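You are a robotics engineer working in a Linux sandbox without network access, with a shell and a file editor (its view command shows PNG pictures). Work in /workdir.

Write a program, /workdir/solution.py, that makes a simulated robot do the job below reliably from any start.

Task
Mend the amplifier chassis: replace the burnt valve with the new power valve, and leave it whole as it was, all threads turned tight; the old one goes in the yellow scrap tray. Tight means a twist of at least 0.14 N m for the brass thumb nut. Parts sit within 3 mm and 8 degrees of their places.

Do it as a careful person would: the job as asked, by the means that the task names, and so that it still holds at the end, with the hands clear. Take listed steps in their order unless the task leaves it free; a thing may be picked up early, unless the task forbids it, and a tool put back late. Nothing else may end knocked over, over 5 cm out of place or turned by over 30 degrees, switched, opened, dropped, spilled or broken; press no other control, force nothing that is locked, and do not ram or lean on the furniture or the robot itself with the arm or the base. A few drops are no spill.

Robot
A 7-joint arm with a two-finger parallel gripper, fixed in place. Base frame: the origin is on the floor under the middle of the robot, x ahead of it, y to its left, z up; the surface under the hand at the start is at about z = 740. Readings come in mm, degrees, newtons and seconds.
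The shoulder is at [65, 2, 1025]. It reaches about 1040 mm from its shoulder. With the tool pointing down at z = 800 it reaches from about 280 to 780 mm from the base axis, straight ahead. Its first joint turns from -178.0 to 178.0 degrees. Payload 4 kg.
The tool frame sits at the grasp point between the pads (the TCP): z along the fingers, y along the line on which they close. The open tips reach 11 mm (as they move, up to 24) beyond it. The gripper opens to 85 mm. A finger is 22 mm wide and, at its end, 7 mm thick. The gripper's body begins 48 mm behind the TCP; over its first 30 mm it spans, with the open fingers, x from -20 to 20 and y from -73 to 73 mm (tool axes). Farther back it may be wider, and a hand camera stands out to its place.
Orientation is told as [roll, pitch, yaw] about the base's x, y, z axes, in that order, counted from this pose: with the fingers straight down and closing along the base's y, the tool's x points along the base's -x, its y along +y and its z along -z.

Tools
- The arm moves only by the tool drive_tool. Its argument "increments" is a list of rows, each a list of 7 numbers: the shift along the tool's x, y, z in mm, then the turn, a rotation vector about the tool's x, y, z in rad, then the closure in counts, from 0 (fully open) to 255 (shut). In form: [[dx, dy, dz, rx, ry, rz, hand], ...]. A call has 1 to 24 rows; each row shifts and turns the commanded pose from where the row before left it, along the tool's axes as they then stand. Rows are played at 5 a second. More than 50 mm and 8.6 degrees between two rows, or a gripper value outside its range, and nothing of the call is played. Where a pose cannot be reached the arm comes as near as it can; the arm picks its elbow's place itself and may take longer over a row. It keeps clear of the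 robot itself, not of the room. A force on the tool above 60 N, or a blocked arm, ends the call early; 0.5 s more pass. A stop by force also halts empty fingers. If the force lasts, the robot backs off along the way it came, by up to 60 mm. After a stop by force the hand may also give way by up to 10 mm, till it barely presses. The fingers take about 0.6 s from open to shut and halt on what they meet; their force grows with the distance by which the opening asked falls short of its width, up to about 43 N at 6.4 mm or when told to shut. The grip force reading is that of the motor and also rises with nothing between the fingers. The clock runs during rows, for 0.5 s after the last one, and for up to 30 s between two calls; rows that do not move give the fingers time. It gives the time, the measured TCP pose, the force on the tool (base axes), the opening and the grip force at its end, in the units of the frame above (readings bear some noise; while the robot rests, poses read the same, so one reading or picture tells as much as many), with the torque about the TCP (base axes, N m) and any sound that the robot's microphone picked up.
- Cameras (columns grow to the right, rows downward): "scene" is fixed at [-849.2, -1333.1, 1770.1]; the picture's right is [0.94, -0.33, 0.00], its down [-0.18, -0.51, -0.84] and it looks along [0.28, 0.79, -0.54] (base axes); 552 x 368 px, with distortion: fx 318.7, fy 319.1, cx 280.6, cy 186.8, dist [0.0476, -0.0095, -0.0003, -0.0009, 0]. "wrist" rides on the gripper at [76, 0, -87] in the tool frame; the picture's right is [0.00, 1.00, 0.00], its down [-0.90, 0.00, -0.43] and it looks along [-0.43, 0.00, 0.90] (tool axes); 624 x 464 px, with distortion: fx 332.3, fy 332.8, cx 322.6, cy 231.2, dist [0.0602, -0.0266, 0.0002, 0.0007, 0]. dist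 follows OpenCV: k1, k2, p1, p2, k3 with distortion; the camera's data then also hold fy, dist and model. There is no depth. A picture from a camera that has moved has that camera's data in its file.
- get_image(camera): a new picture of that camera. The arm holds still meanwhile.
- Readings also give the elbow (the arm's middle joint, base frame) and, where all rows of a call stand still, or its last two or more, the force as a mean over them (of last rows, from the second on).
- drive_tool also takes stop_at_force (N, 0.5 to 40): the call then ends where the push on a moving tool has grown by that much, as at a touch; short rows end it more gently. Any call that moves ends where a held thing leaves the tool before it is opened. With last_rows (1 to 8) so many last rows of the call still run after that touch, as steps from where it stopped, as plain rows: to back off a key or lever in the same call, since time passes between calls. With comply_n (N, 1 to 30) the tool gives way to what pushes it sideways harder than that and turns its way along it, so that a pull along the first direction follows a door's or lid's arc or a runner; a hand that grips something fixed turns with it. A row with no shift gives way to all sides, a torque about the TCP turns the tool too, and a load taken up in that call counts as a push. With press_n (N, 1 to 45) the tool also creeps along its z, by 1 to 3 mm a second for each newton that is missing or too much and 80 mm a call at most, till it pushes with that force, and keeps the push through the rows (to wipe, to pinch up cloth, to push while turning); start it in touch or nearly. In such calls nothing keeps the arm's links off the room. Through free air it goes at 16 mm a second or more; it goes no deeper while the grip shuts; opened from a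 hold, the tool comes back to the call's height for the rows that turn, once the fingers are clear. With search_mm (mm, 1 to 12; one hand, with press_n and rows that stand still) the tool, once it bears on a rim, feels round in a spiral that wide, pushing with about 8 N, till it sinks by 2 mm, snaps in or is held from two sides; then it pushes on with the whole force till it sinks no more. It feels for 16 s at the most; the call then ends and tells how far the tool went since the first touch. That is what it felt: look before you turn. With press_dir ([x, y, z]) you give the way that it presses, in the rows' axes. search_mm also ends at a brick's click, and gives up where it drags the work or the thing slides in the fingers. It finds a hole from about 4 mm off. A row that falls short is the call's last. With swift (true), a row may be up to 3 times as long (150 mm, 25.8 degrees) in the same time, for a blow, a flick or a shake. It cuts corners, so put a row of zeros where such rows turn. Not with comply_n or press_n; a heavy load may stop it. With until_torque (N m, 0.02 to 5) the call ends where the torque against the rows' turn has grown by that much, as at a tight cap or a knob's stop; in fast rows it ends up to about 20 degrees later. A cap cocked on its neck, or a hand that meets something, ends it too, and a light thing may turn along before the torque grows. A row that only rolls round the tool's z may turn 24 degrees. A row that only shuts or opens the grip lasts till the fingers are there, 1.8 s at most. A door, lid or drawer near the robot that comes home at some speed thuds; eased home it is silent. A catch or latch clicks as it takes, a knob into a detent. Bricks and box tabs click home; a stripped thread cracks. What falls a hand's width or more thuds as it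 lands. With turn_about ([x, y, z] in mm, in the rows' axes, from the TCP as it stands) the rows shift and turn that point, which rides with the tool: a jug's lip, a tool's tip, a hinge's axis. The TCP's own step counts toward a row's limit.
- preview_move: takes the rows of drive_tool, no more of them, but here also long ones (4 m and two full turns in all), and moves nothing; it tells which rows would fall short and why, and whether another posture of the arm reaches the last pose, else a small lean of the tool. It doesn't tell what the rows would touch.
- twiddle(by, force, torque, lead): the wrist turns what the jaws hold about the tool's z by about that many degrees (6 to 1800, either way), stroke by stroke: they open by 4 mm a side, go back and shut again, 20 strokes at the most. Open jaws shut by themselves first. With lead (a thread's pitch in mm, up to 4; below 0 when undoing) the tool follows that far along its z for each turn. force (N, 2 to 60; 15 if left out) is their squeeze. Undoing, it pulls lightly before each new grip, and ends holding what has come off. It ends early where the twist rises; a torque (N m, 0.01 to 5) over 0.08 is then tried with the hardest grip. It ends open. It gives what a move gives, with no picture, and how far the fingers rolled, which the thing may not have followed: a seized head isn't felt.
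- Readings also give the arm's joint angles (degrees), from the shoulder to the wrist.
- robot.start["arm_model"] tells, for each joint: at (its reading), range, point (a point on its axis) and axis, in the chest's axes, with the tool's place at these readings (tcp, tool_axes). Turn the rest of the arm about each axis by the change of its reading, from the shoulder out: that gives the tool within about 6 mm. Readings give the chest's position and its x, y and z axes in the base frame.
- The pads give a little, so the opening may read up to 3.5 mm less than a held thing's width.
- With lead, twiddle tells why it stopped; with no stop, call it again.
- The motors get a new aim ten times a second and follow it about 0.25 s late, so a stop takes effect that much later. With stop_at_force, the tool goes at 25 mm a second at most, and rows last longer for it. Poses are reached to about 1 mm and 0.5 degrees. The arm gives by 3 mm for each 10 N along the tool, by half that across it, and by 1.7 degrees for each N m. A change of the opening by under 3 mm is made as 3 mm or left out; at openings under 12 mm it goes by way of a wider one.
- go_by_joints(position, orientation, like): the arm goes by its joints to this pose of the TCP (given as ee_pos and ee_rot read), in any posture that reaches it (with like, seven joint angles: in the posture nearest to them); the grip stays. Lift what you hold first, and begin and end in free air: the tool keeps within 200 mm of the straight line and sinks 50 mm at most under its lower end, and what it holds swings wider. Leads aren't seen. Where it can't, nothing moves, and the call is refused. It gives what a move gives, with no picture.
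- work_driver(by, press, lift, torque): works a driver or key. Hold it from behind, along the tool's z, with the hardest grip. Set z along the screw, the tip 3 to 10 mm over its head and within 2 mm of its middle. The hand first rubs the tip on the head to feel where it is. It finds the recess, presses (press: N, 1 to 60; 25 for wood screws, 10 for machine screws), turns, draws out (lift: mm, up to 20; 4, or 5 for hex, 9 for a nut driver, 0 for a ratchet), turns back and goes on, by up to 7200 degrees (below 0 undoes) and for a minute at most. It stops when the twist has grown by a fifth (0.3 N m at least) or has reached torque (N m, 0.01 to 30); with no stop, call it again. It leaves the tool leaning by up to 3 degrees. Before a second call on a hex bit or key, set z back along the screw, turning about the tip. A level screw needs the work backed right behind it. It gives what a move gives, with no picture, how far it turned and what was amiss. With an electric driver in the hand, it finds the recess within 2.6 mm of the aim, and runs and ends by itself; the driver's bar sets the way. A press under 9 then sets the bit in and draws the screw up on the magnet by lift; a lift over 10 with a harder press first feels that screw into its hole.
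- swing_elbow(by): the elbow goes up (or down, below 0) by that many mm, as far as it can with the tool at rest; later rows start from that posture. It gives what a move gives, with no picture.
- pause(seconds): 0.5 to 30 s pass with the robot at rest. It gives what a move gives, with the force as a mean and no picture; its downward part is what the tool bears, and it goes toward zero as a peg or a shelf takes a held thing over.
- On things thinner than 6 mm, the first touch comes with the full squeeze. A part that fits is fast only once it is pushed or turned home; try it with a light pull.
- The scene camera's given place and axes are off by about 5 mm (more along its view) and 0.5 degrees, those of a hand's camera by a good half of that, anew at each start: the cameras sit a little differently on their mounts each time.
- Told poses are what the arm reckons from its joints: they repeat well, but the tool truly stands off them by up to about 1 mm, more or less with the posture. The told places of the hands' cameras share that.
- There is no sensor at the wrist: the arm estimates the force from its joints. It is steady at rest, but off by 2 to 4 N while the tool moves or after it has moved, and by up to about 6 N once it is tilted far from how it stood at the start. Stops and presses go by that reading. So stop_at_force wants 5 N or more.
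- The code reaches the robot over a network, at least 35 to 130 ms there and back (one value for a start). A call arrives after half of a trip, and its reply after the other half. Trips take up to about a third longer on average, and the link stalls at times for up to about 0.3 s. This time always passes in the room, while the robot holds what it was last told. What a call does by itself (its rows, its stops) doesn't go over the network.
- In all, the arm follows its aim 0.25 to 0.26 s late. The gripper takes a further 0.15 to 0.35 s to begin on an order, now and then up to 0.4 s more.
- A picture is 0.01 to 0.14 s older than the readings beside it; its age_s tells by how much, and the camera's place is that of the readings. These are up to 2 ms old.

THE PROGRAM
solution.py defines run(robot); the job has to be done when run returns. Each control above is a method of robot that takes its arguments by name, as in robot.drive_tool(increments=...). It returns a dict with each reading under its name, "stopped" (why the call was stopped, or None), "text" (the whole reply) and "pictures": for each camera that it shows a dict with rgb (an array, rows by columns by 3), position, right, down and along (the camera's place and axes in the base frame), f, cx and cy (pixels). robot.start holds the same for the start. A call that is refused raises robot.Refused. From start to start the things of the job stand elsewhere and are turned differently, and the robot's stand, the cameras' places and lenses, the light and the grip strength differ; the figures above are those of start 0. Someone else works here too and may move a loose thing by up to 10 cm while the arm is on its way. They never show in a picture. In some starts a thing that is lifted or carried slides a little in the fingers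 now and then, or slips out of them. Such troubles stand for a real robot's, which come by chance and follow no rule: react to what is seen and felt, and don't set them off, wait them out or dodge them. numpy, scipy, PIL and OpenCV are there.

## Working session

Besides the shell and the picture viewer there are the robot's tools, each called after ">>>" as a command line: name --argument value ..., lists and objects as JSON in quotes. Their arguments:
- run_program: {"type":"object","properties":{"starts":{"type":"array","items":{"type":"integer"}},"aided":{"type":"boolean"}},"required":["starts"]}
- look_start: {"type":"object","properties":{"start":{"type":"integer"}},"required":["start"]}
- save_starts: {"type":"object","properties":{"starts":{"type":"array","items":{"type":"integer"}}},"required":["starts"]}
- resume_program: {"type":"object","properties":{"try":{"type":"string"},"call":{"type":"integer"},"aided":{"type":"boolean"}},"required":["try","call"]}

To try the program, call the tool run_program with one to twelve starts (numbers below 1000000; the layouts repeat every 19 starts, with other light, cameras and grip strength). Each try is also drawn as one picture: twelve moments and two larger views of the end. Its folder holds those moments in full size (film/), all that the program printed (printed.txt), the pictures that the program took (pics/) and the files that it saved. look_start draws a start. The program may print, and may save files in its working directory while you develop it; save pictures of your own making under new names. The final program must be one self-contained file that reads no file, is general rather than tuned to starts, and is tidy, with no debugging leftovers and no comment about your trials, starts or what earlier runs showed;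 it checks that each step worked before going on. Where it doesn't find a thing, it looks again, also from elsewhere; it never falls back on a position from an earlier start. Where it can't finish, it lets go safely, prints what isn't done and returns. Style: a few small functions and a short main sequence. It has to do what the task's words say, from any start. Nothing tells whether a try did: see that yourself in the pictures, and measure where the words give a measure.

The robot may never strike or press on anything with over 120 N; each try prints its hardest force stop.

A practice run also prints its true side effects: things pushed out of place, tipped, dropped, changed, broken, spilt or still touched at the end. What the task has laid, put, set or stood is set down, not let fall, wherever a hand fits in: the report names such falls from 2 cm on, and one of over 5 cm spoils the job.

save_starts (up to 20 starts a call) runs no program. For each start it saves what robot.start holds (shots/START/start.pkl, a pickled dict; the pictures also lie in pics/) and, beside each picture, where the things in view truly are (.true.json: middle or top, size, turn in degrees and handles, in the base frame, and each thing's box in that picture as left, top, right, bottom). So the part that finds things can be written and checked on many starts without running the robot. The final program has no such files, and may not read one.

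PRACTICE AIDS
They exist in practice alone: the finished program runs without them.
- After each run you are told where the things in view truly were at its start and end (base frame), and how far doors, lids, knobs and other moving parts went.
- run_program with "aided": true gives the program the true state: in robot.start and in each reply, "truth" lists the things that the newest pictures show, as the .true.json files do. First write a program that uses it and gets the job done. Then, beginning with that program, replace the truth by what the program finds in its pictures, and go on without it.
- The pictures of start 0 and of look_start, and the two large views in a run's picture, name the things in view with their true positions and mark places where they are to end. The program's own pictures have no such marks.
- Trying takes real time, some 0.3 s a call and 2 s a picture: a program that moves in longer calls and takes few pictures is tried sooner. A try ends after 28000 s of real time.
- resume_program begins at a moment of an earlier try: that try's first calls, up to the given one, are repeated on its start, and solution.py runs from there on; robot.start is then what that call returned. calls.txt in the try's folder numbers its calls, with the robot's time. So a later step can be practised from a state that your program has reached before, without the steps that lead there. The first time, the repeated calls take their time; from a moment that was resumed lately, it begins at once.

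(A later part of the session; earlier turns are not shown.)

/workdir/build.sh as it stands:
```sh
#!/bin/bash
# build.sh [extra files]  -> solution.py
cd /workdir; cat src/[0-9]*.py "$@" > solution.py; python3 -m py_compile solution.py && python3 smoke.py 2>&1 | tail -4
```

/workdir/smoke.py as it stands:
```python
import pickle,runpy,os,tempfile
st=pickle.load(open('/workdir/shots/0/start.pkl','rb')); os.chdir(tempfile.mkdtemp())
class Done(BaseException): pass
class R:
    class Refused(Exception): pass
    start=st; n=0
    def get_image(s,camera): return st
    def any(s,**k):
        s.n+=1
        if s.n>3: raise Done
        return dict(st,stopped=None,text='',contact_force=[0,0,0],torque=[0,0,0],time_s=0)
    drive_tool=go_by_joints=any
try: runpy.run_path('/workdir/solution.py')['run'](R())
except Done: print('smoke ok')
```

>>> run_program --starts '[324,325,329,332,335,336,337,340,342,328,331,334]' --aided false

```text
start 324: the program ran to its end; ended at 993 s after 310 calls; force stops 0; side effects: none; picture: runs/039_start324/film.png
truly, at the start (base frame, mm): amplifier chassis middle [253.0, 487.0, 829.0], turned -16.0 degrees; red valve guard middle [247.0, 465.0, 885.0], turned -16.0 degrees; power valve middle [220.0, 473.0, 841.0], turned -16.0 degrees; power valve middle [460.0, 620.0, 765.0], turned 100.0 degrees; brass thumb nut middle [314.0, 446.0, 900.0], turned -16.0 degrees; burnt valve middle [274.0, 458.0, 841.0], turned -16.0 degrees; yellow scrap tray inside top [482.0, 441.0, 754.0], turned 0.0 degrees
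truly, at the end (base frame, mm): amplifier chassis middle [253.0, 486.0, 829.0], turned -16.0 degrees; red valve guard middle [246.0, 465.0, 885.0], turned -16.0 degrees; power valve middle [220.0, 472.0, 841.0], turned -16.0 degrees; power valve middle [273.0, 456.0, 841.0], turned -16.0 degrees; brass thumb nut middle [179.0, 483.0, 900.0], turned 97.0 degrees; brass thumb nut middle [314.0, 445.0, 900.0], turned 95.0 degrees; burnt valve middle [486.0, 438.0, 769.0], turned -110.0 degrees; yellow scrap tray inside top [482.0, 440.0, 754.0], turned 0.0 degrees; amplifier board middle [260.0, 516.0, 753.0], turned 0.0 degrees; yellow scrap tray middle [482.0, 440.0, 762.0], turned 0.0 degrees; amplifier leaflet middle [162.0, 829.0, 873.0], turned 5.0 degrees
The amplifier is mended.

start 325: the program ran to its end; ended at 797 s after 263 calls; force stops 0; side effects: none; picture: runs/039_start325/film.png
truly, at the start (base frame, mm): amplifier chassis middle [313.0, -285.0, 829.0], turned -157.0 degrees; red valve guard middle [304.0, -264.0, 885.0], turned -157.0 degrees; power valve middle [330.0, -253.0, 841.0], turned -157.0 degrees; power valve middle [162.0, -557.0, 798.0], turned -133.0 degrees; brass thumb nut middle [369.0, -237.0, 900.0], turned -157.0 degrees; brass thumb nut middle [240.0, -291.0, 900.0], turned -157.0 degrees; burnt valve middle [279.0, -275.0, 841.0], turned -157.0 degrees; yellow scrap tray inside top [51.0, -478.0, 754.0], turned -133.0 degrees
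truly, at the end (base frame, mm): amplifier chassis middle [313.0, -285.0, 829.0], turned -157.0 degrees; red valve guard middle [305.0, -264.0, 885.0], turned -157.0 degrees; power valve middle [330.0, -253.0, 841.0], turned -157.0 degrees; power valve middle [278.0, -275.0, 841.0], turned -157.0 degrees; brass thumb nut middle [369.0, -237.0, 900.0], turned 163.0 degrees; brass thumb nut middle [240.0, -292.0, 900.0], turned 141.0 degrees; amplifier board middle [257.0, -366.0, 753.0], turned -133.0 degrees; amplifier leaflet middle [446.0, -570.0, 873.0], turned -136.0 degrees; yellow scrap tray middle [51.0, -479.0, 762.0], turned -133.0 degrees
The amplifier is mended.

start 329: the program ran to its end; ended at 938 s after 315 calls; force stops 0; side effects: none; picture: runs/039_start329/film.png
truly, at the start (base frame, mm): amplifier chassis middle [153.0, 527.0, 829.0], turned -43.0 degrees; red valve guard middle [138.0, 510.0, 885.0], turned -43.0 degrees; power valve middle [117.0, 529.0, 841.0], turned -43.0 degrees; power valve middle [437.0, 469.0, 765.0], turned 33.0 degrees; brass thumb nut middle [87.0, 558.0, 900.0], turned -43.0 degrees; brass thumb nut middle [189.0, 463.0, 900.0], turned -43.0 degrees; burnt valve middle [158.0, 491.0, 841.0], turned -43.0 degrees; yellow scrap tray inside top [339.0, 355.0, 754.0], turned 122.0 degrees; yellow scrap tray middle [339.0, 355.0, 762.0], turned 122.0 degrees; amplifier board middle [207.0, 549.0, 753.0], turned -48.0 degrees
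truly, at the end (base frame, mm): amplifier chassis middle [153.0, 526.0, 829.0], turned -43.0 degrees; red valve guard middle [137.0, 510.0, 885.0], turned -43.0 degrees; power valve middle [117.0, 528.0, 841.0], turned -43.0 degrees; power valve middle [157.0, 489.0, 842.0], turned -43.0 degrees; brass thumb nut middle [86.0, 557.0, 900.0], turned -6.0 degrees; brass thumb nut middle [189.0, 462.0, 900.0], turned 20.0 degrees; burnt valve middle [340.0, 349.0, 769.0], turned -126.0 degrees; yellow scrap tray inside top [339.0, 355.0, 754.0], turned 122.0 degrees; amplifier board middle [207.0, 548.0, 753.0], turned -48.0 degrees; yellow scrap tray middle [339.0, 355.0, 762.0], turned 122.0 degrees; amplifier leaflet middle [417.0, 749.0, 873.0], turned -42.0 degrees
The amplifier is mended.

start 332: the program ran to its end; ended at 936 s after 306 calls; force stops 0; side effects: none; picture: runs/039_start332/film.png
truly, at the start (base frame, mm): amplifier chassis middle [388.0, 383.0, 829.0], turned -28.0 degrees; red valve guard middle [378.0, 363.0, 885.0], turned -28.0 degrees; power valve middle [353.0, 376.0, 841.0], turned -28.0 degrees; power valve middle [725.0, 301.0, 765.0], turned -5.0 degrees; brass thumb nut middle [440.0, 331.0, 900.0], turned -28.0 degrees; burnt valve middle [402.0, 350.0, 841.0], turned -28.0 degrees; yellow scrap tray inside top [584.0, 168.0, 754.0], turned -42.0 degrees; yellow scrap tray middle [584.0, 168.0, 762.0], turned -42.0 degrees
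truly, at the end (base frame, mm): amplifier chassis middle [388.0, 384.0, 829.0], turned -28.0 degrees; red valve guard middle [379.0, 364.0, 885.0], turned -28.0 degrees; power valve middle [353.0, 377.0, 841.0], turned -28.0 degrees; power valve middle [403.0, 351.0, 841.0], turned -28.0 degrees; brass thumb nut middle [316.0, 396.0, 900.0], turned 8.0 degrees; brass thumb nut middle [440.0, 331.0, 900.0], turned 41.0 degrees; burnt valve middle [579.0, 166.0, 769.0], turned -131.0 degrees; yellow scrap tray inside top [584.0, 168.0, 754.0], turned -42.0 degrees; amplifier board middle [468.0, 372.0, 753.0], turned -42.0 degrees; yellow scrap tray middle [584.0, 168.0, 762.0], turned -42.0 degrees; amplifier leaflet middle [698.0, 542.0, 873.0], turned -45.0 degrees
The amplifier is mended.

start 335: the program ran to its end; ended at 3107 s after 790 calls; force stops 0; side effects: none; picture: runs/039_start335/film.png
truly, at the start (base frame, mm): amplifier chassis middle [309.0, 468.0, 829.0], turned -54.0 degrees; red valve guard middle [290.0, 454.0, 885.0], turned -54.0 degrees; power valve middle [274.0, 477.0, 841.0], turned -54.0 degrees; power valve middle [585.0, 317.0, 765.0], turned -3.0 degrees; brass thumb nut middle [249.0, 511.0, 900.0], turned -54.0 degrees; brass thumb nut middle [332.0, 398.0, 900.0], turned -54.0 degrees; burnt valve middle [307.0, 432.0, 841.0], turned -54.0 degrees; yellow scrap tray inside top [446.0, 194.0, 754.0], turned -46.0 degrees; amplifier board middle [347.0, 406.0, 753.0], turned -46.0 degrees; yellow scrap tray middle [446.0, 194.0, 762.0], turned -46.0 degrees
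truly, at the end (base frame, mm): amplifier chassis middle [308.0, 468.0, 829.0], turned -54.0 degrees; red valve guard middle [291.0, 454.0, 885.0], turned -54.0 degrees; power valve middle [273.0, 477.0, 841.0], turned -54.0 degrees; power valve middle [306.0, 432.0, 841.0], turned -54.0 degrees; brass thumb nut middle [249.0, 511.0, 900.0], turned -55.0 degrees; brass thumb nut middle [331.0, 398.0, 900.0], turned -60.0 degrees; burnt valve middle [444.0, 195.0, 769.0], turned 79.0 degrees; yellow scrap tray inside top [446.0, 194.0, 754.0], turned -46.0 degrees; amplifier board middle [346.0, 406.0, 753.0], turned -46.0 degrees; amplifier leaflet middle [531.0, 641.0, 873.0], turned -40.0 degrees; yellow scrap tray middle [446.0, 194.0, 762.0], turned -46.0 degrees
Trouble: the guard does not go onto its studs.
Trouble: the guard slipped out of the fingers.
Trouble: the right nut was not found.
The amplifier is mended.

start 336: the program ran to its end; ended at 1505 s after 472 calls; force stops 0; side effects: none; picture: runs/039_start336/film.png
truly, at the start (base frame, mm): amplifier chassis middle [384.0, -478.0, 829.0], turned -143.0 degrees; red valve guard middle [370.0, -460.0, 885.0], turned -143.0 degrees; power valve middle [392.0, -443.0, 841.0], turned -143.0 degrees; power valve middle [215.0, -837.0, 765.0], turned 81.0 degrees; brass thumb nut middle [426.0, -417.0, 900.0], turned -143.0 degrees; brass thumb nut middle [314.0, -502.0, 900.0], turned -143.0 degrees; burnt valve middle [348.0, -477.0, 841.0], turned -143.0 degrees; yellow scrap tray inside top [97.0, -705.0, 754.0], turned -133.0 degrees
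truly, at the end (base frame, mm): amplifier chassis middle [384.0, -478.0, 829.0], turned -143.0 degrees; red valve guard middle [370.0, -460.0, 885.0], turned -143.0 degrees; power valve middle [393.0, -443.0, 841.0], turned -143.0 degrees; power valve middle [348.0, -477.0, 841.0], turned -143.0 degrees; brass thumb nut middle [426.0, -418.0, 900.0], turned -129.0 degrees; brass thumb nut middle [315.0, -503.0, 900.0], turned 91.0 degrees; burnt valve middle [98.0, -703.0, 769.0], turned -23.0 degrees; yellow scrap tray inside top [97.0, -705.0, 754.0], turned -133.0 degrees; amplifier board middle [303.0, -594.0, 753.0], turned -133.0 degrees; amplifier leaflet middle [534.0, -764.0, 873.0], turned -136.0 degrees
The amplifier is mended.

start 337: the program ran to its end; ended at 1035 s after 332 calls; force stops 0; side effects: none; picture: runs/039_start337/film.png
truly, at the start (base frame, mm): amplifier chassis middle [510.0, -198.0, 829.0], turned -101.0 degrees; red valve guard middle [488.0, -194.0, 885.0], turned -101.0 degrees; power valve middle [493.0, -166.0, 841.0], turned -101.0 degrees; power valve middle [636.0, -454.0, 765.0], turned -147.0 degrees; brass thumb nut middle [502.0, -125.0, 900.0], turned -101.0 degrees; burnt valve middle [482.0, -221.0, 841.0], turned -101.0 degrees; yellow scrap tray inside top [425.0, -432.0, 754.0], turned -90.0 degrees
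truly, at the end (base frame, mm): amplifier chassis middle [509.0, -198.0, 829.0], turned -101.0 degrees; red valve guard middle [488.0, -193.0, 885.0], turned -101.0 degrees; power valve middle [493.0, -166.0, 841.0], turned -101.0 degrees; power valve middle [482.0, -221.0, 841.0], turned -101.0 degrees; brass thumb nut middle [501.0, -125.0, 900.0], turned -39.0 degrees; brass thumb nut middle [473.0, -262.0, 900.0], turned 6.0 degrees; burnt valve middle [427.0, -424.0, 769.0], turned 10.0 degrees; yellow scrap tray inside top [425.0, -431.0, 754.0], turned -90.0 degrees; amplifier board middle [500.0, -209.0, 753.0], turned -90.0 degrees; amplifier leaflet middle [784.0, -164.0, 873.0], turned -95.0 degrees; yellow scrap tray middle [425.0, -431.0, 762.0], turned -90.0 degrees
Trouble: the new valve slipped out of the fingers.
The amplifier is mended.

start 340: the program ran to its end; ended at 996 s after 315 calls; force stops 0; side effects: none; picture: runs/039_start340/film.png
truly, at the start (base frame, mm): amplifier chassis middle [404.0, 425.0, 829.0], turned -50.0 degrees; red valve guard middle [386.0, 411.0, 885.0], turned -50.0 degrees; power valve middle [368.0, 432.0, 841.0], turned -50.0 degrees; power valve middle [660.0, 254.0, 765.0], turned 42.0 degrees; brass thumb nut middle [342.0, 464.0, 900.0], turned -50.0 degrees; brass thumb nut middle [431.0, 357.0, 900.0], turned -50.0 degrees; burnt valve middle [404.0, 389.0, 841.0], turned -50.0 degrees; yellow scrap tray inside top [536.0, 116.0, 754.0], turned -47.0 degrees
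truly, at the end (base frame, mm): amplifier chassis middle [404.0, 425.0, 829.0], turned -50.0 degrees; red valve guard middle [387.0, 412.0, 885.0], turned -50.0 degrees; power valve middle [369.0, 432.0, 841.0], turned -50.0 degrees; power valve middle [404.0, 389.0, 841.0], turned -50.0 degrees; brass thumb nut middle [342.0, 464.0, 900.0], turned -98.0 degrees; brass thumb nut middle [431.0, 357.0, 900.0], turned 20.0 degrees; burnt valve middle [528.0, 118.0, 769.0], turned -156.0 degrees; yellow scrap tray inside top [536.0, 116.0, 754.0], turned -47.0 degrees; amplifier board middle [439.0, 330.0, 753.0], turned -47.0 degrees; amplifier leaflet middle [625.0, 534.0, 873.0], turned -44.0 degrees; yellow scrap tray middle [536.0, 116.0, 762.0], turned -47.0 degrees
The amplifier is mended.

start 342: the program ran to its end; ended at 827 s after 265 calls; force stops 0; side effects: none; picture: runs/039_start342/film.png
truly, at the start (base frame, mm): amplifier chassis middle [426.0, -92.0, 829.0], turned -125.0 degrees; red valve guard middle [408.0, -80.0, 885.0], turned -125.0 degrees; power valve middle [424.0, -57.0, 841.0], turned -125.0 degrees; power valve middle [510.0, -415.0, 798.0], turned -90.0 degrees; brass thumb nut middle [447.0, -22.0, 900.0], turned -125.0 degrees; brass thumb nut middle [368.0, -137.0, 900.0], turned -125.0 degrees; burnt valve middle [392.0, -103.0, 841.0], turned -125.0 degrees; yellow scrap tray inside top [375.0, -432.0, 754.0], turned -90.0 degrees; amplifier board middle [450.0, -210.0, 753.0], turned -90.0 degrees
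truly, at the end (base frame, mm): amplifier chassis middle [426.0, -93.0, 829.0], turned -125.0 degrees; red valve guard middle [408.0, -79.0, 885.0], turned -125.0 degrees; power valve middle [423.0, -57.0, 841.0], turned -125.0 degrees; power valve middle [391.0, -102.0, 841.0], turned -125.0 degrees; brass thumb nut middle [447.0, -22.0, 900.0], turned -130.0 degrees; brass thumb nut middle [367.0, -137.0, 900.0], turned 179.0 degrees; burnt valve middle [372.0, -431.0, 769.0], turned 172.0 degrees; yellow scrap tray inside top [375.0, -432.0, 754.0], turned -90.0 degrees; amplifier board middle [450.0, -210.0, 753.0], turned -90.0 degrees; amplifier leaflet middle [714.0, -222.0, 873.0], turned -90.0 degrees; yellow scrap tray middle [375.0, -432.0, 762.0], turned -90.0 degrees
truly, parts that move: brown carton right bottom flap turns from 90 (shut) to 0 (open) degrees: 1 at the start, 1 to 1 on the way, 1 at the end; brown carton front bottom flap turns from 90 (shut) to 0 (open) degrees: 0.2 at the start, 0.2 to 0.2 on the way, 0.2 at the end
The amplifier is mended.

start 328: the program ran to its end; ended at 985 s after 329 calls; force stops 0; side effects: none; picture: runs/039_start328/film.png
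truly, at the start (base frame, mm): amplifier chassis middle [580.0, -130.0, 829.0], turned -48.0 degrees; red valve guard middle [563.0, -145.0, 885.0], turned -48.0 degrees; power valve middle [544.0, -124.0, 841.0], turned -48.0 degrees; power valve middle [699.0, -377.0, 765.0], turned -26.0 degrees; brass thumb nut middle [516.0, -93.0, 900.0], turned -48.0 degrees; brass thumb nut middle [610.0, -196.0, 900.0], turned -48.0 degrees; burnt valve middle [582.0, -165.0, 841.0], turned -48.0 degrees; yellow scrap tray inside top [513.0, -372.0, 754.0], turned -89.0 degrees
truly, at the end (base frame, mm): amplifier chassis middle [580.0, -129.0, 829.0], turned -48.0 degrees; red valve guard middle [564.0, -144.0, 885.0], turned -48.0 degrees; power valve middle [544.0, -124.0, 841.0], turned -48.0 degrees; power valve middle [582.0, -165.0, 841.0], turned -48.0 degrees; brass thumb nut middle [516.0, -93.0, 900.0], turned -106.0 degrees; brass thumb nut middle [610.0, -196.0, 900.0], turned -42.0 degrees; burnt valve middle [511.0, -365.0, 769.0], turned -9.0 degrees; yellow scrap tray inside top [513.0, -371.0, 754.0], turned -89.0 degrees; amplifier board middle [585.0, -148.0, 753.0], turned -89.0 degrees; yellow scrap tray middle [513.0, -371.0, 762.0], turned -89.0 degrees; amplifier leaflet middle [884.0, -254.0, 873.0], turned -97.0 degrees
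truly, parts that move: brown carton right bottom flap turns from 90 (shut) to 0 (open) degrees: 1 at the start, 1 to 1 on the way, 1 at the end; brown carton left bottom flap turns from 90 (shut) to 0 (open) degrees: -1.1 at the start, -1.1 to -1.1 on the way, -1.1 at the end; brown carton front bottom flap turns from 90 (shut) to 0 (open) degrees: 0.2 at the start, 0.2 to 0.2 on the way, 0.2 at the end
The amplifier is mended.

start 331: the program ran to its end; ended at 1270 s after 432 calls; force stops 0; side effects: none; picture: runs/039_start331/film.png
truly, at the start (base frame, mm): amplifier chassis middle [512.0, 375.0, 829.0], turned -14.0 degrees; red valve guard middle [506.0, 353.0, 885.0], turned -14.0 degrees; power valve middle [479.0, 360.0, 841.0], turned -14.0 degrees; power valve middle [809.0, 246.0, 765.0], turned 26.0 degrees; brass thumb nut middle [438.0, 370.0, 900.0], turned -14.0 degrees; brass thumb nut middle [574.0, 336.0, 900.0], turned -14.0 degrees; burnt valve middle [533.0, 347.0, 841.0], turned -14.0 degrees; yellow scrap tray inside top [675.0, 119.0, 754.0], turned -45.0 degrees
truly, at the end (base frame, mm): amplifier chassis middle [511.0, 375.0, 829.0], turned -14.0 degrees; red valve guard middle [506.0, 353.0, 885.0], turned -14.0 degrees; power valve middle [479.0, 360.0, 841.0], turned -14.0 degrees; power valve middle [533.0, 346.0, 841.0], turned -14.0 degrees; brass thumb nut middle [438.0, 370.0, 900.0], turned 66.0 degrees; brass thumb nut middle [574.0, 336.0, 900.0], turned 77.0 degrees; burnt valve middle [669.0, 121.0, 769.0], turned 35.0 degrees; yellow scrap tray inside top [675.0, 119.0, 754.0], turned -45.0 degrees; amplifier board middle [572.0, 329.0, 753.0], turned -45.0 degrees; amplifier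 leaflet middle [803.0, 502.0, 873.0], turned -51.0 degrees; yellow scrap tray middle [675.0, 119.0, 762.0], turned -45.0 degrees
truly, parts that move: brown carton right bottom flap turns from 90 (shut) to 0 (open) degrees: 1 at the start, 1 to 1 on the way, 1 at the end; brown carton left bottom flap turns from 90 (shut) to 0 (open) degrees: -1.1 at the start, -1.1 to -1.1 on the way, -1.1 at the end
Trouble: the new valve is not home in its socket.
The amplifier is mended.

start 334: the program ran to its end; ended at 1066 s after 363 calls; force stops 0; side effects: none; picture: runs/039_start334/film.png
truly, at the start (base frame, mm): amplifier chassis middle [503.0, 378.0, 829.0], turned -28.0 degrees; red valve guard middle [493.0, 358.0, 885.0], turned -28.0 degrees; power valve middle [468.0, 371.0, 841.0], turned -28.0 degrees; power valve middle [771.0, 251.0, 765.0], turned -152.0 degrees; brass thumb nut middle [431.0, 391.0, 900.0], turned -28.0 degrees; brass thumb nut middle [554.0, 325.0, 900.0], turned -28.0 degrees; burnt valve middle [517.0, 345.0, 841.0], turned -28.0 degrees; yellow scrap tray inside top [634.0, 95.0, 754.0], turned -46.0 degrees
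truly, at the end (base frame, mm): amplifier chassis middle [503.0, 378.0, 829.0], turned -28.0 degrees; red valve guard middle [493.0, 359.0, 885.0], turned -28.0 degrees; power valve middle [468.0, 371.0, 841.0], turned -28.0 degrees; power valve middle [517.0, 345.0, 841.0], turned -28.0 degrees; brass thumb nut middle [431.0, 391.0, 900.0], turned -66.0 degrees; brass thumb nut middle [554.0, 325.0, 900.0], turned -70.0 degrees; burnt valve middle [634.0, 104.0, 769.0], turned 35.0 degrees; yellow scrap tray inside top [634.0, 95.0, 754.0], turned -46.0 degrees; amplifier board middle [532.0, 306.0, 753.0], turned -46.0 degrees; amplifier leaflet middle [727.0, 529.0, 873.0], turned -50.0 degrees; yellow scrap tray middle [634.0, 95.0, 762.0], turned -46.0 degrees
truly, parts that move: brown carton right bottom flap turns from 90 (shut) to 0 (open) degrees: 1 at the start, 1 to 1 on the way, 1 at the end; brown carton left bottom flap turns from 90 (shut) to 0 (open) degrees: -1.1 at the start, -1.1 to -1.1 on the way, -1.1 at the end; brown carton front bottom flap turns from 90 (shut) to 0 (open) degrees: 0.2 at the start, 0.2 to 0.2 on the way, 0.2 at the end
The amplifier is mended.
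```

```bash
cd /workdir && ./build.sh && md5sum solution.py solution_final1.py && wc -l solution.py && tail -40 solution.py && cp solution.py solution_final2.py && rm -rf src_final2 && cp -r src src_final2 && grep -n "open(\|imwrite\|pickle\|truth\|debug\|DEBUG" solution.py
```

```text
Trouble: the arm fell short of its pose.
smoke ok
246bd56095e92af49f8ceceaa90811b0  solution.py
ae21dd191769a33d1900ebb55a20c2bb  solution_final1.py
1875 solution.py
                find_chassis(arm)
                if not arm.load:
                    arm.grip(OPENING["guard"])
    raise Failed("the step keeps failing")


def hands_clear(arm):
    """Set down what is held, where it is if there is no better place, and go up."""
    with suppress(Failed, arm.robot.Refused):
        put_by(arm)
    if arm.load:
        arm.move(raised(arm.pose, TABLE - lowest(arm.load, arm.carried)), 5, stop_at_force=7)
        arm.release()
    arm.go_up()
    arm.move(raised(arm.pose, 40))


def run(robot):
    arm = Arm(robot, Bench())
    steps = [("find the things", survey),
             ("stand the new valve ready", ready_spare),
             *[(f"take off the {name}", partial(remove_nut, name=name)) for name in STUDS],
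             ("take off the guard", remove_guard),
             ("tell which valve is burnt", tell_valves_apart),
             ("take out the burnt valve", remove_burnt_valve),
             ("have both nuts at hand", gather_nuts),
             ("plug in the new valve", fit_spare),
             ("put the guard back", fit_guard),
             *[(f"tighten the {name}", partial(fit_nut, name=name)) for name in STUDS],
             ("see the burnt valve lie in the tray", scrap),
             ("see that the chassis is closed", inspect)]
    try:
        while steps:
            attempt(arm, steps[0][1])
            del steps[0]
        print("The amplifier is mended.")
    except (Failed, robot.Refused):
        print("Not done: " + "; ".join(task for task, _ in steps) + ".")
    with suppress(Failed, robot.Refused):
        hands_clear(arm)
```

>>> run_program --starts '[326,327,330,333,338,339,341,343,344,347]' --aided false

```text
start 326: the program ran to its end; ended at 1066 s after 382 calls; force stops 0; side effects: none; picture: runs/040_start326/film.png
truly, at the start (base frame, mm): amplifier chassis middle [302.0, -509.0, 829.0], turned -139.0 degrees; red valve guard middle [288.0, -492.0, 885.0], turned -139.0 degrees; power valve middle [309.0, -474.0, 841.0], turned -139.0 degrees; power valve middle [189.0, -760.0, 765.0], turned 56.0 degrees; brass thumb nut middle [340.0, -446.0, 900.0], turned -139.0 degrees; burnt valve middle [267.0, -511.0, 841.0], turned -139.0 degrees; yellow scrap tray inside top [66.0, -621.0, 754.0], turned -136.0 degrees
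truly, at the end (base frame, mm): amplifier chassis middle [302.0, -508.0, 829.0], turned -139.0 degrees; red valve guard middle [288.0, -492.0, 885.0], turned -139.0 degrees; power valve middle [309.0, -473.0, 841.0], turned -139.0 degrees; power valve middle [266.0, -509.0, 841.0], turned -139.0 degrees; brass thumb nut middle [340.0, -445.0, 900.0], turned -132.0 degrees; brass thumb nut middle [235.0, -537.0, 900.0], turned -102.0 degrees; burnt valve middle [66.0, -612.0, 769.0], turned -39.0 degrees; yellow scrap tray inside top [66.0, -621.0, 754.0], turned -136.0 degrees; amplifier board middle [277.0, -519.0, 753.0], turned -136.0 degrees; amplifier leaflet middle [440.0, -743.0, 873.0], turned -136.0 degrees; yellow scrap tray middle [66.0, -621.0, 762.0], turned -136.0 degrees
truly, parts that move: brown carton right bottom flap turns from 90 (shut) to 0 (open) degrees: 1 at the start, 1 to 1 on the way, 1 at the end; brown carton left bottom flap turns from 90 (shut) to 0 (open) degrees: -1.1 at the start, -1.1 to -1.1 on the way, -1.1 at the end; brown carton front bottom flap turns from 90 (shut) to 0 (open) degrees: 0.2 at the start, 0.2 to 0.2 on the way, 0.2 at the end
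Trouble: the right nut is not where it should be.
Trouble: the left nut is not where it should be.
The amplifier is mended.

start 327: the program ran to its end; ended at 1191 s after 347 calls; force stops 0; side effects: none; picture: runs/040_start327/film.png
truly, at the start (base frame, mm): amplifier chassis middle [471.0, -506.0, 829.0], turned -178.0 degrees; red valve guard middle [470.0, -484.0, 885.0], turned -178.0 degrees; power valve middle [498.0, -482.0, 841.0], turned -178.0 degrees; power valve middle [223.0, -514.0, 798.0], turned -180.0 degrees; brass thumb nut middle [540.0, -481.0, 900.0], turned -178.0 degrees; burnt valve middle [442.0, -485.0, 841.0], turned -178.0 degrees; yellow scrap tray inside top [205.0, -379.0, 754.0], turned -180.0 degrees
truly, at the end (base frame, mm): amplifier chassis middle [472.0, -507.0, 829.0], turned -178.0 degrees; red valve guard middle [470.0, -484.0, 885.0], turned -178.0 degrees; power valve middle [499.0, -483.0, 841.0], turned -178.0 degrees; power valve middle [443.0, -485.0, 841.0], turned -178.0 degrees; brass thumb nut middle [541.0, -482.0, 900.0], turned 139.0 degrees; brass thumb nut middle [401.0, -487.0, 900.0], turned 172.0 degrees; burnt valve middle [203.0, -378.0, 769.0], turned 100.0 degrees; yellow scrap tray inside top [206.0, -380.0, 754.0], turned -180.0 degrees; amplifier board middle [428.0, -455.0, 753.0], turned -180.0 degrees; amplifier leaflet middle [447.0, -726.0, 873.0], turned -179.0 degrees; yellow scrap tray middle [206.0, -380.0, 762.0], turned -180.0 degrees
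truly, parts that move: brown carton left bottom flap turns from 90 (shut) to 0 (open) degrees: -1.1 at the start, -1.1 to -1.1 on the way, -1.1 at the end; brown carton right bottom flap turns from 90 (shut) to 0 (open) degrees: 1 at the start, 1 to 1 on the way, 1 at the end; brown carton front bottom flap turns from 90 (shut) to 0 (open) degrees: 0.2 at the start, 0.2 to 0.2 on the way, 0.2 at the end
The amplifier is mended.

start 330: the program ran to its end; ended at 879 s after 287 calls; force stops 0; side effects: none; picture: runs/040_start330/film.png
truly, at the start (base frame, mm): amplifier chassis middle [318.0, -514.0, 829.0], turned -110.0 degrees; red valve guard middle [296.0, -506.0, 885.0], turned -110.0 degrees; power valve middle [306.0, -480.0, 841.0], turned -110.0 degrees; power valve middle [168.0, -760.0, 798.0], turned -133.0 degrees; brass thumb nut middle [321.0, -440.0, 900.0], turned -110.0 degrees; burnt valve middle [287.0, -532.0, 841.0], turned -110.0 degrees; yellow scrap tray inside top [57.0, -681.0, 754.0], turned -133.0 degrees
truly, at the end (base frame, mm): amplifier chassis middle [317.0, -513.0, 829.0], turned -110.0 degrees; red valve guard middle [296.0, -506.0, 885.0], turned -110.0 degrees; power valve middle [305.0, -479.0, 841.0], turned -110.0 degrees; power valve middle [286.0, -531.0, 841.0], turned -110.0 degrees; brass thumb nut middle [320.0, -439.0, 900.0], turned -35.0 degrees; brass thumb nut middle [272.0, -571.0, 900.0], turned 25.0 degrees; burnt valve middle [57.0, -674.0, 769.0], turned -32.0 degrees; yellow scrap tray inside top [57.0, -680.0, 754.0], turned -133.0 degrees; amplifier board middle [263.0, -568.0, 753.0], turned -133.0 degrees; amplifier leaflet middle [527.0, -705.0, 873.0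], turned -132.0 degrees; yellow scrap tray middle [57.0, -680.0, 762.0], turned -133.0 degrees
truly, parts that move: brown carton left bottom flap turns from 90 (shut) to 0 (open) degrees: -1.1 at the start, -1.1 to -1.1 on the way, -1.1 at the end; brown carton right bottom flap turns from 90 (shut) to 0 (open) degrees: 1 at the start, 1 to 1 on the way, 1 at the end
Trouble: the left nut is not where it should be.
The amplifier is mended.

start 333: the program ran to its end; ended at 924 s after 315 calls; force stops 0; side effects: none; picture: runs/040_start333/film.png
truly, at the start (base frame, mm): amplifier chassis middle [546.0, 173.0, 829.0], turned 7.0 degrees; red valve guard middle [549.0, 151.0, 885.0], turned 7.0 degrees; power valve middle [521.0, 148.0, 841.0], turned 7.0 degrees; power valve middle [775.0, 25.0, 798.0], turned -46.0 degrees; brass thumb nut middle [479.0, 143.0, 900.0], turned 7.0 degrees; brass thumb nut middle [618.0, 159.0, 900.0], turned 7.0 degrees; burnt valve middle [576.0, 154.0, 841.0], turned 7.0 degrees; yellow scrap tray inside top [691.0, -82.0, 754.0], turned -46.0 degrees; amplifier board middle [589.0, 129.0, 753.0], turned -46.0 degrees; yellow scrap tray middle [691.0, -82.0, 762.0], turned -46.0 degrees
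truly, at the end (base frame, mm): amplifier chassis middle [546.0, 173.0, 829.0], turned 7.0 degrees; red valve guard middle [549.0, 151.0, 885.0], turned 7.0 degrees; power valve middle [521.0, 148.0, 841.0], turned 7.0 degrees; power valve middle [577.0, 154.0, 841.0], turned 7.0 degrees; brass thumb nut middle [480.0, 143.0, 900.0], turned 105.0 degrees; brass thumb nut middle [619.0, 159.0, 900.0], turned -5.0 degrees; burnt valve middle [687.0, -77.0, 769.0], turned 54.0 degrees; yellow scrap tray inside top [691.0, -81.0, 754.0], turned -46.0 degrees; amplifier board middle [589.0, 129.0, 753.0], turned -46.0 degrees; amplifier leaflet middle [754.0, 361.0, 873.0], turned -49.0 degrees; yellow scrap tray middle [691.0, -81.0, 762.0], turned -46.0 degrees
truly, parts that move: brown carton left bottom flap turns from 90 (shut) to 0 (open) degrees: -1.1 at the start, -1.1 to -1.1 on the way, -1.1 at the end; brown carton right bottom flap turns from 90 (shut) to 0 (open) degrees: 1 at the start, 1 to 1 on the way, 1 at the end
Trouble: the new valve has shifted too far in the fingers.
Trouble: the guard slipped out of the fingers.
The amplifier is mended.

start 338: the program ran to its end; ended at 992 s after 306 calls; force stops 0; side effects: none; picture: runs/040_start338/film.png
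truly, at the start (base frame, mm): amplifier chassis middle [624.0, 257.0, 829.0], turned -44.0 degrees; red valve guard middle [608.0, 241.0, 885.0], turned -44.0 degrees; power valve middle [588.0, 260.0, 841.0], turned -44.0 degrees; power valve middle [761.0, -99.0, 765.0], turned -1.0 degrees; brass thumb nut middle [558.0, 289.0, 900.0], turned -44.0 degrees; brass thumb nut middle [659.0, 192.0, 900.0], turned -44.0 degrees; burnt valve middle [628.0, 221.0, 841.0], turned -44.0 degrees; yellow scrap tray inside top [561.0, -89.0, 754.0], turned -89.0 degrees; amplifier board middle [633.0, 134.0, 753.0], turned -89.0 degrees
truly, at the end (base frame, mm): amplifier chassis middle [625.0, 257.0, 829.0], turned -44.0 degrees; red valve guard middle [609.0, 242.0, 885.0], turned -44.0 degrees; power valve middle [589.0, 260.0, 841.0], turned -44.0 degrees; power valve middle [630.0, 222.0, 841.0], turned -44.0 degrees; brass thumb nut middle [559.0, 289.0, 900.0], turned -25.0 degrees; brass thumb nut middle [660.0, 193.0, 900.0], turned 68.0 degrees; burnt valve middle [567.0, -93.0, 769.0], turned 171.0 degrees; yellow scrap tray inside top [562.0, -89.0, 754.0], turned -89.0 degrees; amplifier board middle [634.0, 134.0, 753.0], turned -89.0 degrees; amplifier leaflet middle [937.0, 143.0, 873.0], turned -84.0 degrees; yellow scrap tray middle [562.0, -89.0, 762.0], turned -89.0 degrees
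The amplifier is mended.

start 339: the program ran to its end; ended at 1134 s after 380 calls; force stops 0; side effects: none; picture: runs/040_start339/film.png
truly, at the start (base frame, mm): amplifier chassis middle [547.0, -414.0, 829.0], turned -97.0 degrees; red valve guard middle [525.0, -412.0, 885.0], turned -97.0 degrees; power valve middle [528.0, -384.0, 841.0], turned -97.0 degrees; power valve middle [408.0, -756.0, 765.0], turned 88.0 degrees; brass thumb nut middle [533.0, -342.0, 900.0], turned -97.0 degrees; brass thumb nut middle [516.0, -481.0, 900.0], turned -97.0 degrees; burnt valve middle [521.0, -439.0, 841.0], turned -97.0 degrees; yellow scrap tray inside top [278.0, -606.0, 754.0], turned -135.0 degrees
truly, at the end (base frame, mm): amplifier chassis middle [548.0, -415.0, 829.0], turned -97.0 degrees; red valve guard middle [526.0, -412.0, 885.0], turned -97.0 degrees; power valve middle [529.0, -385.0, 841.0], turned -97.0 degrees; power valve middle [522.0, -440.0, 841.0], turned -97.0 degrees; brass thumb nut middle [534.0, -343.0, 900.0], turned -154.0 degrees; brass thumb nut middle [517.0, -482.0, 900.0], turned -148.0 degrees; burnt valve middle [284.0, -607.0, 769.0], turned -55.0 degrees; yellow scrap tray inside top [279.0, -606.0, 754.0], turned -135.0 degrees; amplifier board middle [489.0, -502.0, 753.0], turned -135.0 degrees; amplifier leaflet middle [749.0, -649.0, 873.0], turned -129.0 degrees; yellow scrap tray middle [279.0, -606.0, 762.0], turned -135.0 degrees
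truly, parts that move: brown carton right bottom flap turns from 90 (shut) to 0 (open) degrees: 1 at the start, 1 to 1 on the way, 1 at the end; brown carton left bottom flap turns from 90 (shut) to 0 (open) degrees: -1.1 at the start, -1.1 to -1.1 on the way, -1.1 at the end
The amplifier is mended.

start 341: the program ran to its end; ended at 1188 s after 403 calls; force stops 0; side effects: none; picture: runs/040_start341/film.png
truly, at the start (base frame, mm): amplifier chassis middle [401.0, -477.0, 829.0], turned -123.0 degrees; red valve guard middle [382.0, -465.0, 885.0], turned -123.0 degrees; power valve middle [398.0, -441.0, 841.0], turned -123.0 degrees; power valve middle [268.0, -738.0, 765.0], turned 45.0 degrees; brass thumb nut middle [420.0, -406.0, 900.0], turned -123.0 degrees; brass thumb nut middle [344.0, -523.0, 900.0], turned -123.0 degrees; burnt valve middle [367.0, -488.0, 841.0], turned -123.0 degrees; yellow scrap tray inside top [136.0, -586.0, 754.0], turned -137.0 degrees
truly, at the end (base frame, mm): amplifier chassis middle [401.0, -477.0, 829.0], turned -123.0 degrees; red valve guard middle [382.0, -465.0, 885.0], turned -123.0 degrees; power valve middle [398.0, -441.0, 841.0], turned -123.0 degrees; power valve middle [367.0, -488.0, 841.0], turned -123.0 degrees; brass thumb nut middle [421.0, -406.0, 900.0], turned -136.0 degrees; brass thumb nut middle [344.0, -523.0, 900.0], turned -114.0 degrees; burnt valve middle [143.0, -584.0, 769.0], turned -57.0 degrees; yellow scrap tray inside top [136.0, -586.0, 754.0], turned -137.0 degrees; amplifier board middle [349.0, -489.0, 753.0], turned -137.0 degrees; amplifier leaflet middle [537.0, -719.0, 873.0], turned -135.0 degrees; yellow scrap tray middle [136.0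, -586.0, 762.0], turned -137.0 degrees
truly, parts that move: brown carton right bottom flap turns from 90 (shut) to 0 (open) degrees: 1 at the start, 1 to 1 on the way, 1 at the end; brown carton left bottom flap turns from 90 (shut) to 0 (open) degrees: -1.1 at the start, -1.1 to -1.1 on the way, -1.1 at the end
Trouble: the left nut is not where it should be.
The amplifier is mended.

start 343: the program ran to its end; ended at 4228 s after 1095 calls; force stops 0; side effects: va guard on the floor; picture: runs/040_start343/film.png
truly, at the start (base frame, mm): amplifier chassis middle [253.0, 487.0, 829.0], turned -16.0 degrees; red valve guard middle [247.0, 465.0, 885.0], turned -16.0 degrees; power valve middle [220.0, 473.0, 841.0], turned -16.0 degrees; power valve middle [460.0, 620.0, 765.0], turned 100.0 degrees; brass thumb nut middle [179.0, 484.0, 900.0], turned -16.0 degrees; brass thumb nut middle [314.0, 446.0, 900.0], turned -16.0 degrees; burnt valve middle [274.0, 458.0, 841.0], turned -16.0 degrees; yellow scrap tray inside top [482.0, 441.0, 754.0], turned 0.0 degrees
truly, at the end (base frame, mm): amplifier chassis middle [253.0, 487.0, 829.0], turned -16.0 degrees; red valve guard middle [413.0, -183.0, 9.0], turned -57.0 degrees; power valve middle [220.0, 473.0, 841.0], turned -16.0 degrees; power valve middle [275.0, 459.0, 841.0], turned -16.0 degrees; brass thumb nut middle [-17.0, 533.0, 756.0], turned 98.0 degrees; brass thumb nut middle [22.0, 475.0, 756.0], turned 121.0 degrees; burnt valve middle [487.0, 440.0, 769.0], turned -111.0 degrees; yellow scrap tray inside top [482.0, 441.0, 754.0], turned 0.0 degrees; amplifier board middle [261.0, 517.0, 753.0], turned 0.0 degrees; amplifier leaflet middle [162.0, 830.0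, 873.0], turned 5.0 degrees; yellow scrap tray middle [482.0, 441.0, 762.0], turned 0.0 degrees
truly, parts that move: brown carton right bottom flap turns from 90 (shut) to 0 (open) degrees: 1 at the start, 1 to 1 on the way, 1 at the end; brown carton front bottom flap turns from 90 (shut) to 0 (open) degrees: 0.2 at the start, 0.2 to 0.2 on the way, 0.2 at the end
Trouble: the right nut slipped out of the fingers.
Trouble: the new valve slipped out of the fingers.
Trouble: the guard does not go onto its studs.
Trouble: the guard was not found.
Trouble: the guard was not found.
Trouble: the guard was not found.
Trouble: the guard was not found.
Trouble: the arm fell short of its pose.
Not done: put the guard back; tighten the left nut; tighten the right nut; see the burnt valve lie in the tray; see that the chassis is closed.

start 344: the program ran to its end; ended at 839 s after 274 calls; force stops 0; side effects: none; picture: runs/040_start344/film.png
truly, at the start (base frame, mm): amplifier chassis middle [313.0, -285.0, 829.0], turned -157.0 degrees; red valve guard middle [304.0, -264.0, 885.0], turned -157.0 degrees; power valve middle [330.0, -253.0, 841.0], turned -157.0 degrees; power valve middle [162.0, -557.0, 798.0], turned -133.0 degrees; brass thumb nut middle [369.0, -237.0, 900.0], turned -157.0 degrees; brass thumb nut middle [240.0, -291.0, 900.0], turned -157.0 degrees; burnt valve middle [279.0, -275.0, 841.0], turned -157.0 degrees; yellow scrap tray inside top [51.0, -478.0, 754.0], turned -133.0 degrees
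truly, at the end (base frame, mm): amplifier chassis middle [314.0, -285.0, 829.0], turned -157.0 degrees; red valve guard middle [305.0, -265.0, 885.0], turned -157.0 degrees; power valve middle [331.0, -253.0, 841.0], turned -157.0 degrees; power valve middle [279.0, -275.0, 841.0], turned -157.0 degrees; brass thumb nut middle [369.0, -237.0, 900.0], turned 164.0 degrees; brass thumb nut middle [240.0, -292.0, 900.0], turned 143.0 degrees; burnt valve middle [54.0, -480.0, 769.0], turned -42.0 degrees; yellow scrap tray inside top [51.0, -479.0, 754.0], turned -133.0 degrees; amplifier board middle [257.0, -366.0, 753.0], turned -133.0 degrees; amplifier leaflet middle [446.0, -570.0, 873.0], turned -136.0 degrees; yellow scrap tray middle [51.0, -479.0, 762.0], turned -133.0 degrees
truly, parts that move: brown carton left bottom flap turns from 90 (shut) to 0 (open) degrees: -1.1 at the start, -1.1 to -1.1 on the way, -1.1 at the end; brown carton right bottom flap turns from 90 (shut) to 0 (open) degrees: 1 at the start, 1 to 1 on the way, 1 at the end; brown carton front bottom flap turns from 90 (shut) to 0 (open) degrees: 0.2 at the start, 0.2 to 0.2 on the way, 0.2 at the end
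Trouble: the guard is not where it should be.
The amplifier is mended.

start 347: the program ran to its end; ended at 982 s after 343 calls; force stops 0; side effects: none; picture: runs/040_start347/film.png
truly, at the start (base frame, mm): amplifier chassis middle [580.0, -130.0, 829.0], turned -48.0 degrees; red valve guard middle [563.0, -145.0, 885.0], turned -48.0 degrees; power valve middle [544.0, -124.0, 841.0], turned -48.0 degrees; power valve middle [699.0, -378.0, 765.0], turned -26.0 degrees; burnt valve middle [582.0, -166.0, 841.0], turned -48.0 degrees; yellow scrap tray inside top [513.0, -372.0, 754.0], turned -89.0 degrees
truly, at the end (base frame, mm): amplifier chassis middle [579.0, -130.0, 829.0], turned -48.0 degrees; red valve guard middle [563.0, -145.0, 885.0], turned -47.0 degrees; power valve middle [543.0, -124.0, 841.0], turned -48.0 degrees; power valve middle [581.0, -166.0, 841.0], turned -48.0 degrees; brass thumb nut middle [515.0, -93.0, 900.0], turned -73.0 degrees; brass thumb nut middle [609.0, -197.0, 900.0], turned -55.0 degrees; burnt valve middle [517.0, -368.0, 769.0], turned -9.0 degrees; yellow scrap tray inside top [512.0, -372.0, 754.0], turned -89.0 degrees; amplifier board middle [585.0, -149.0, 753.0], turned -89.0 degrees; yellow scrap tray middle [512.0, -372.0, 762.0], turned -89.0 degrees; amplifier leaflet middle [883.0, -254.0, 873.0], turned -97.0 degrees
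Trouble: the guard is not where it should be.
The amplifier is mended.
```

```bash
cd /workdir && ls runs/040_start343 && cat runs/040_start343/printed.txt && wc -l runs/040_start343/calls.txt && ls runs/040_start343/pics | wc -l && sed -n 1,5p runs/040_start343/calls.txt | cut -c1-300; uptime
```

```text
calls.txt
film
film.png
pics
printed.txt
solution.py
Trouble: the right nut slipped out of the fingers.
Trouble: the new valve slipped out of the fingers.
Trouble: the guard does not go onto its studs.
Trouble: the guard was not found.
Trouble: the guard was not found.
Trouble: the guard was not found.
Trouble: the guard was not found.
Trouble: the arm fell short of its pose.
Not done: put the guard back; tighten the left nut; tighten the right nut; see the burnt valve lie in the tray; see that the chassis is closed.
1067 runs/040_start343/calls.txt
664
1 0.2 s get_image
2 8.1 s go_by_joints
3 8.2 s get_image
4 11.8 s drive_tool
5 11.9 s get_image
 10:06:19 up 21:32,  0 users,  load average: 0.09, 0.17, 0.28
```

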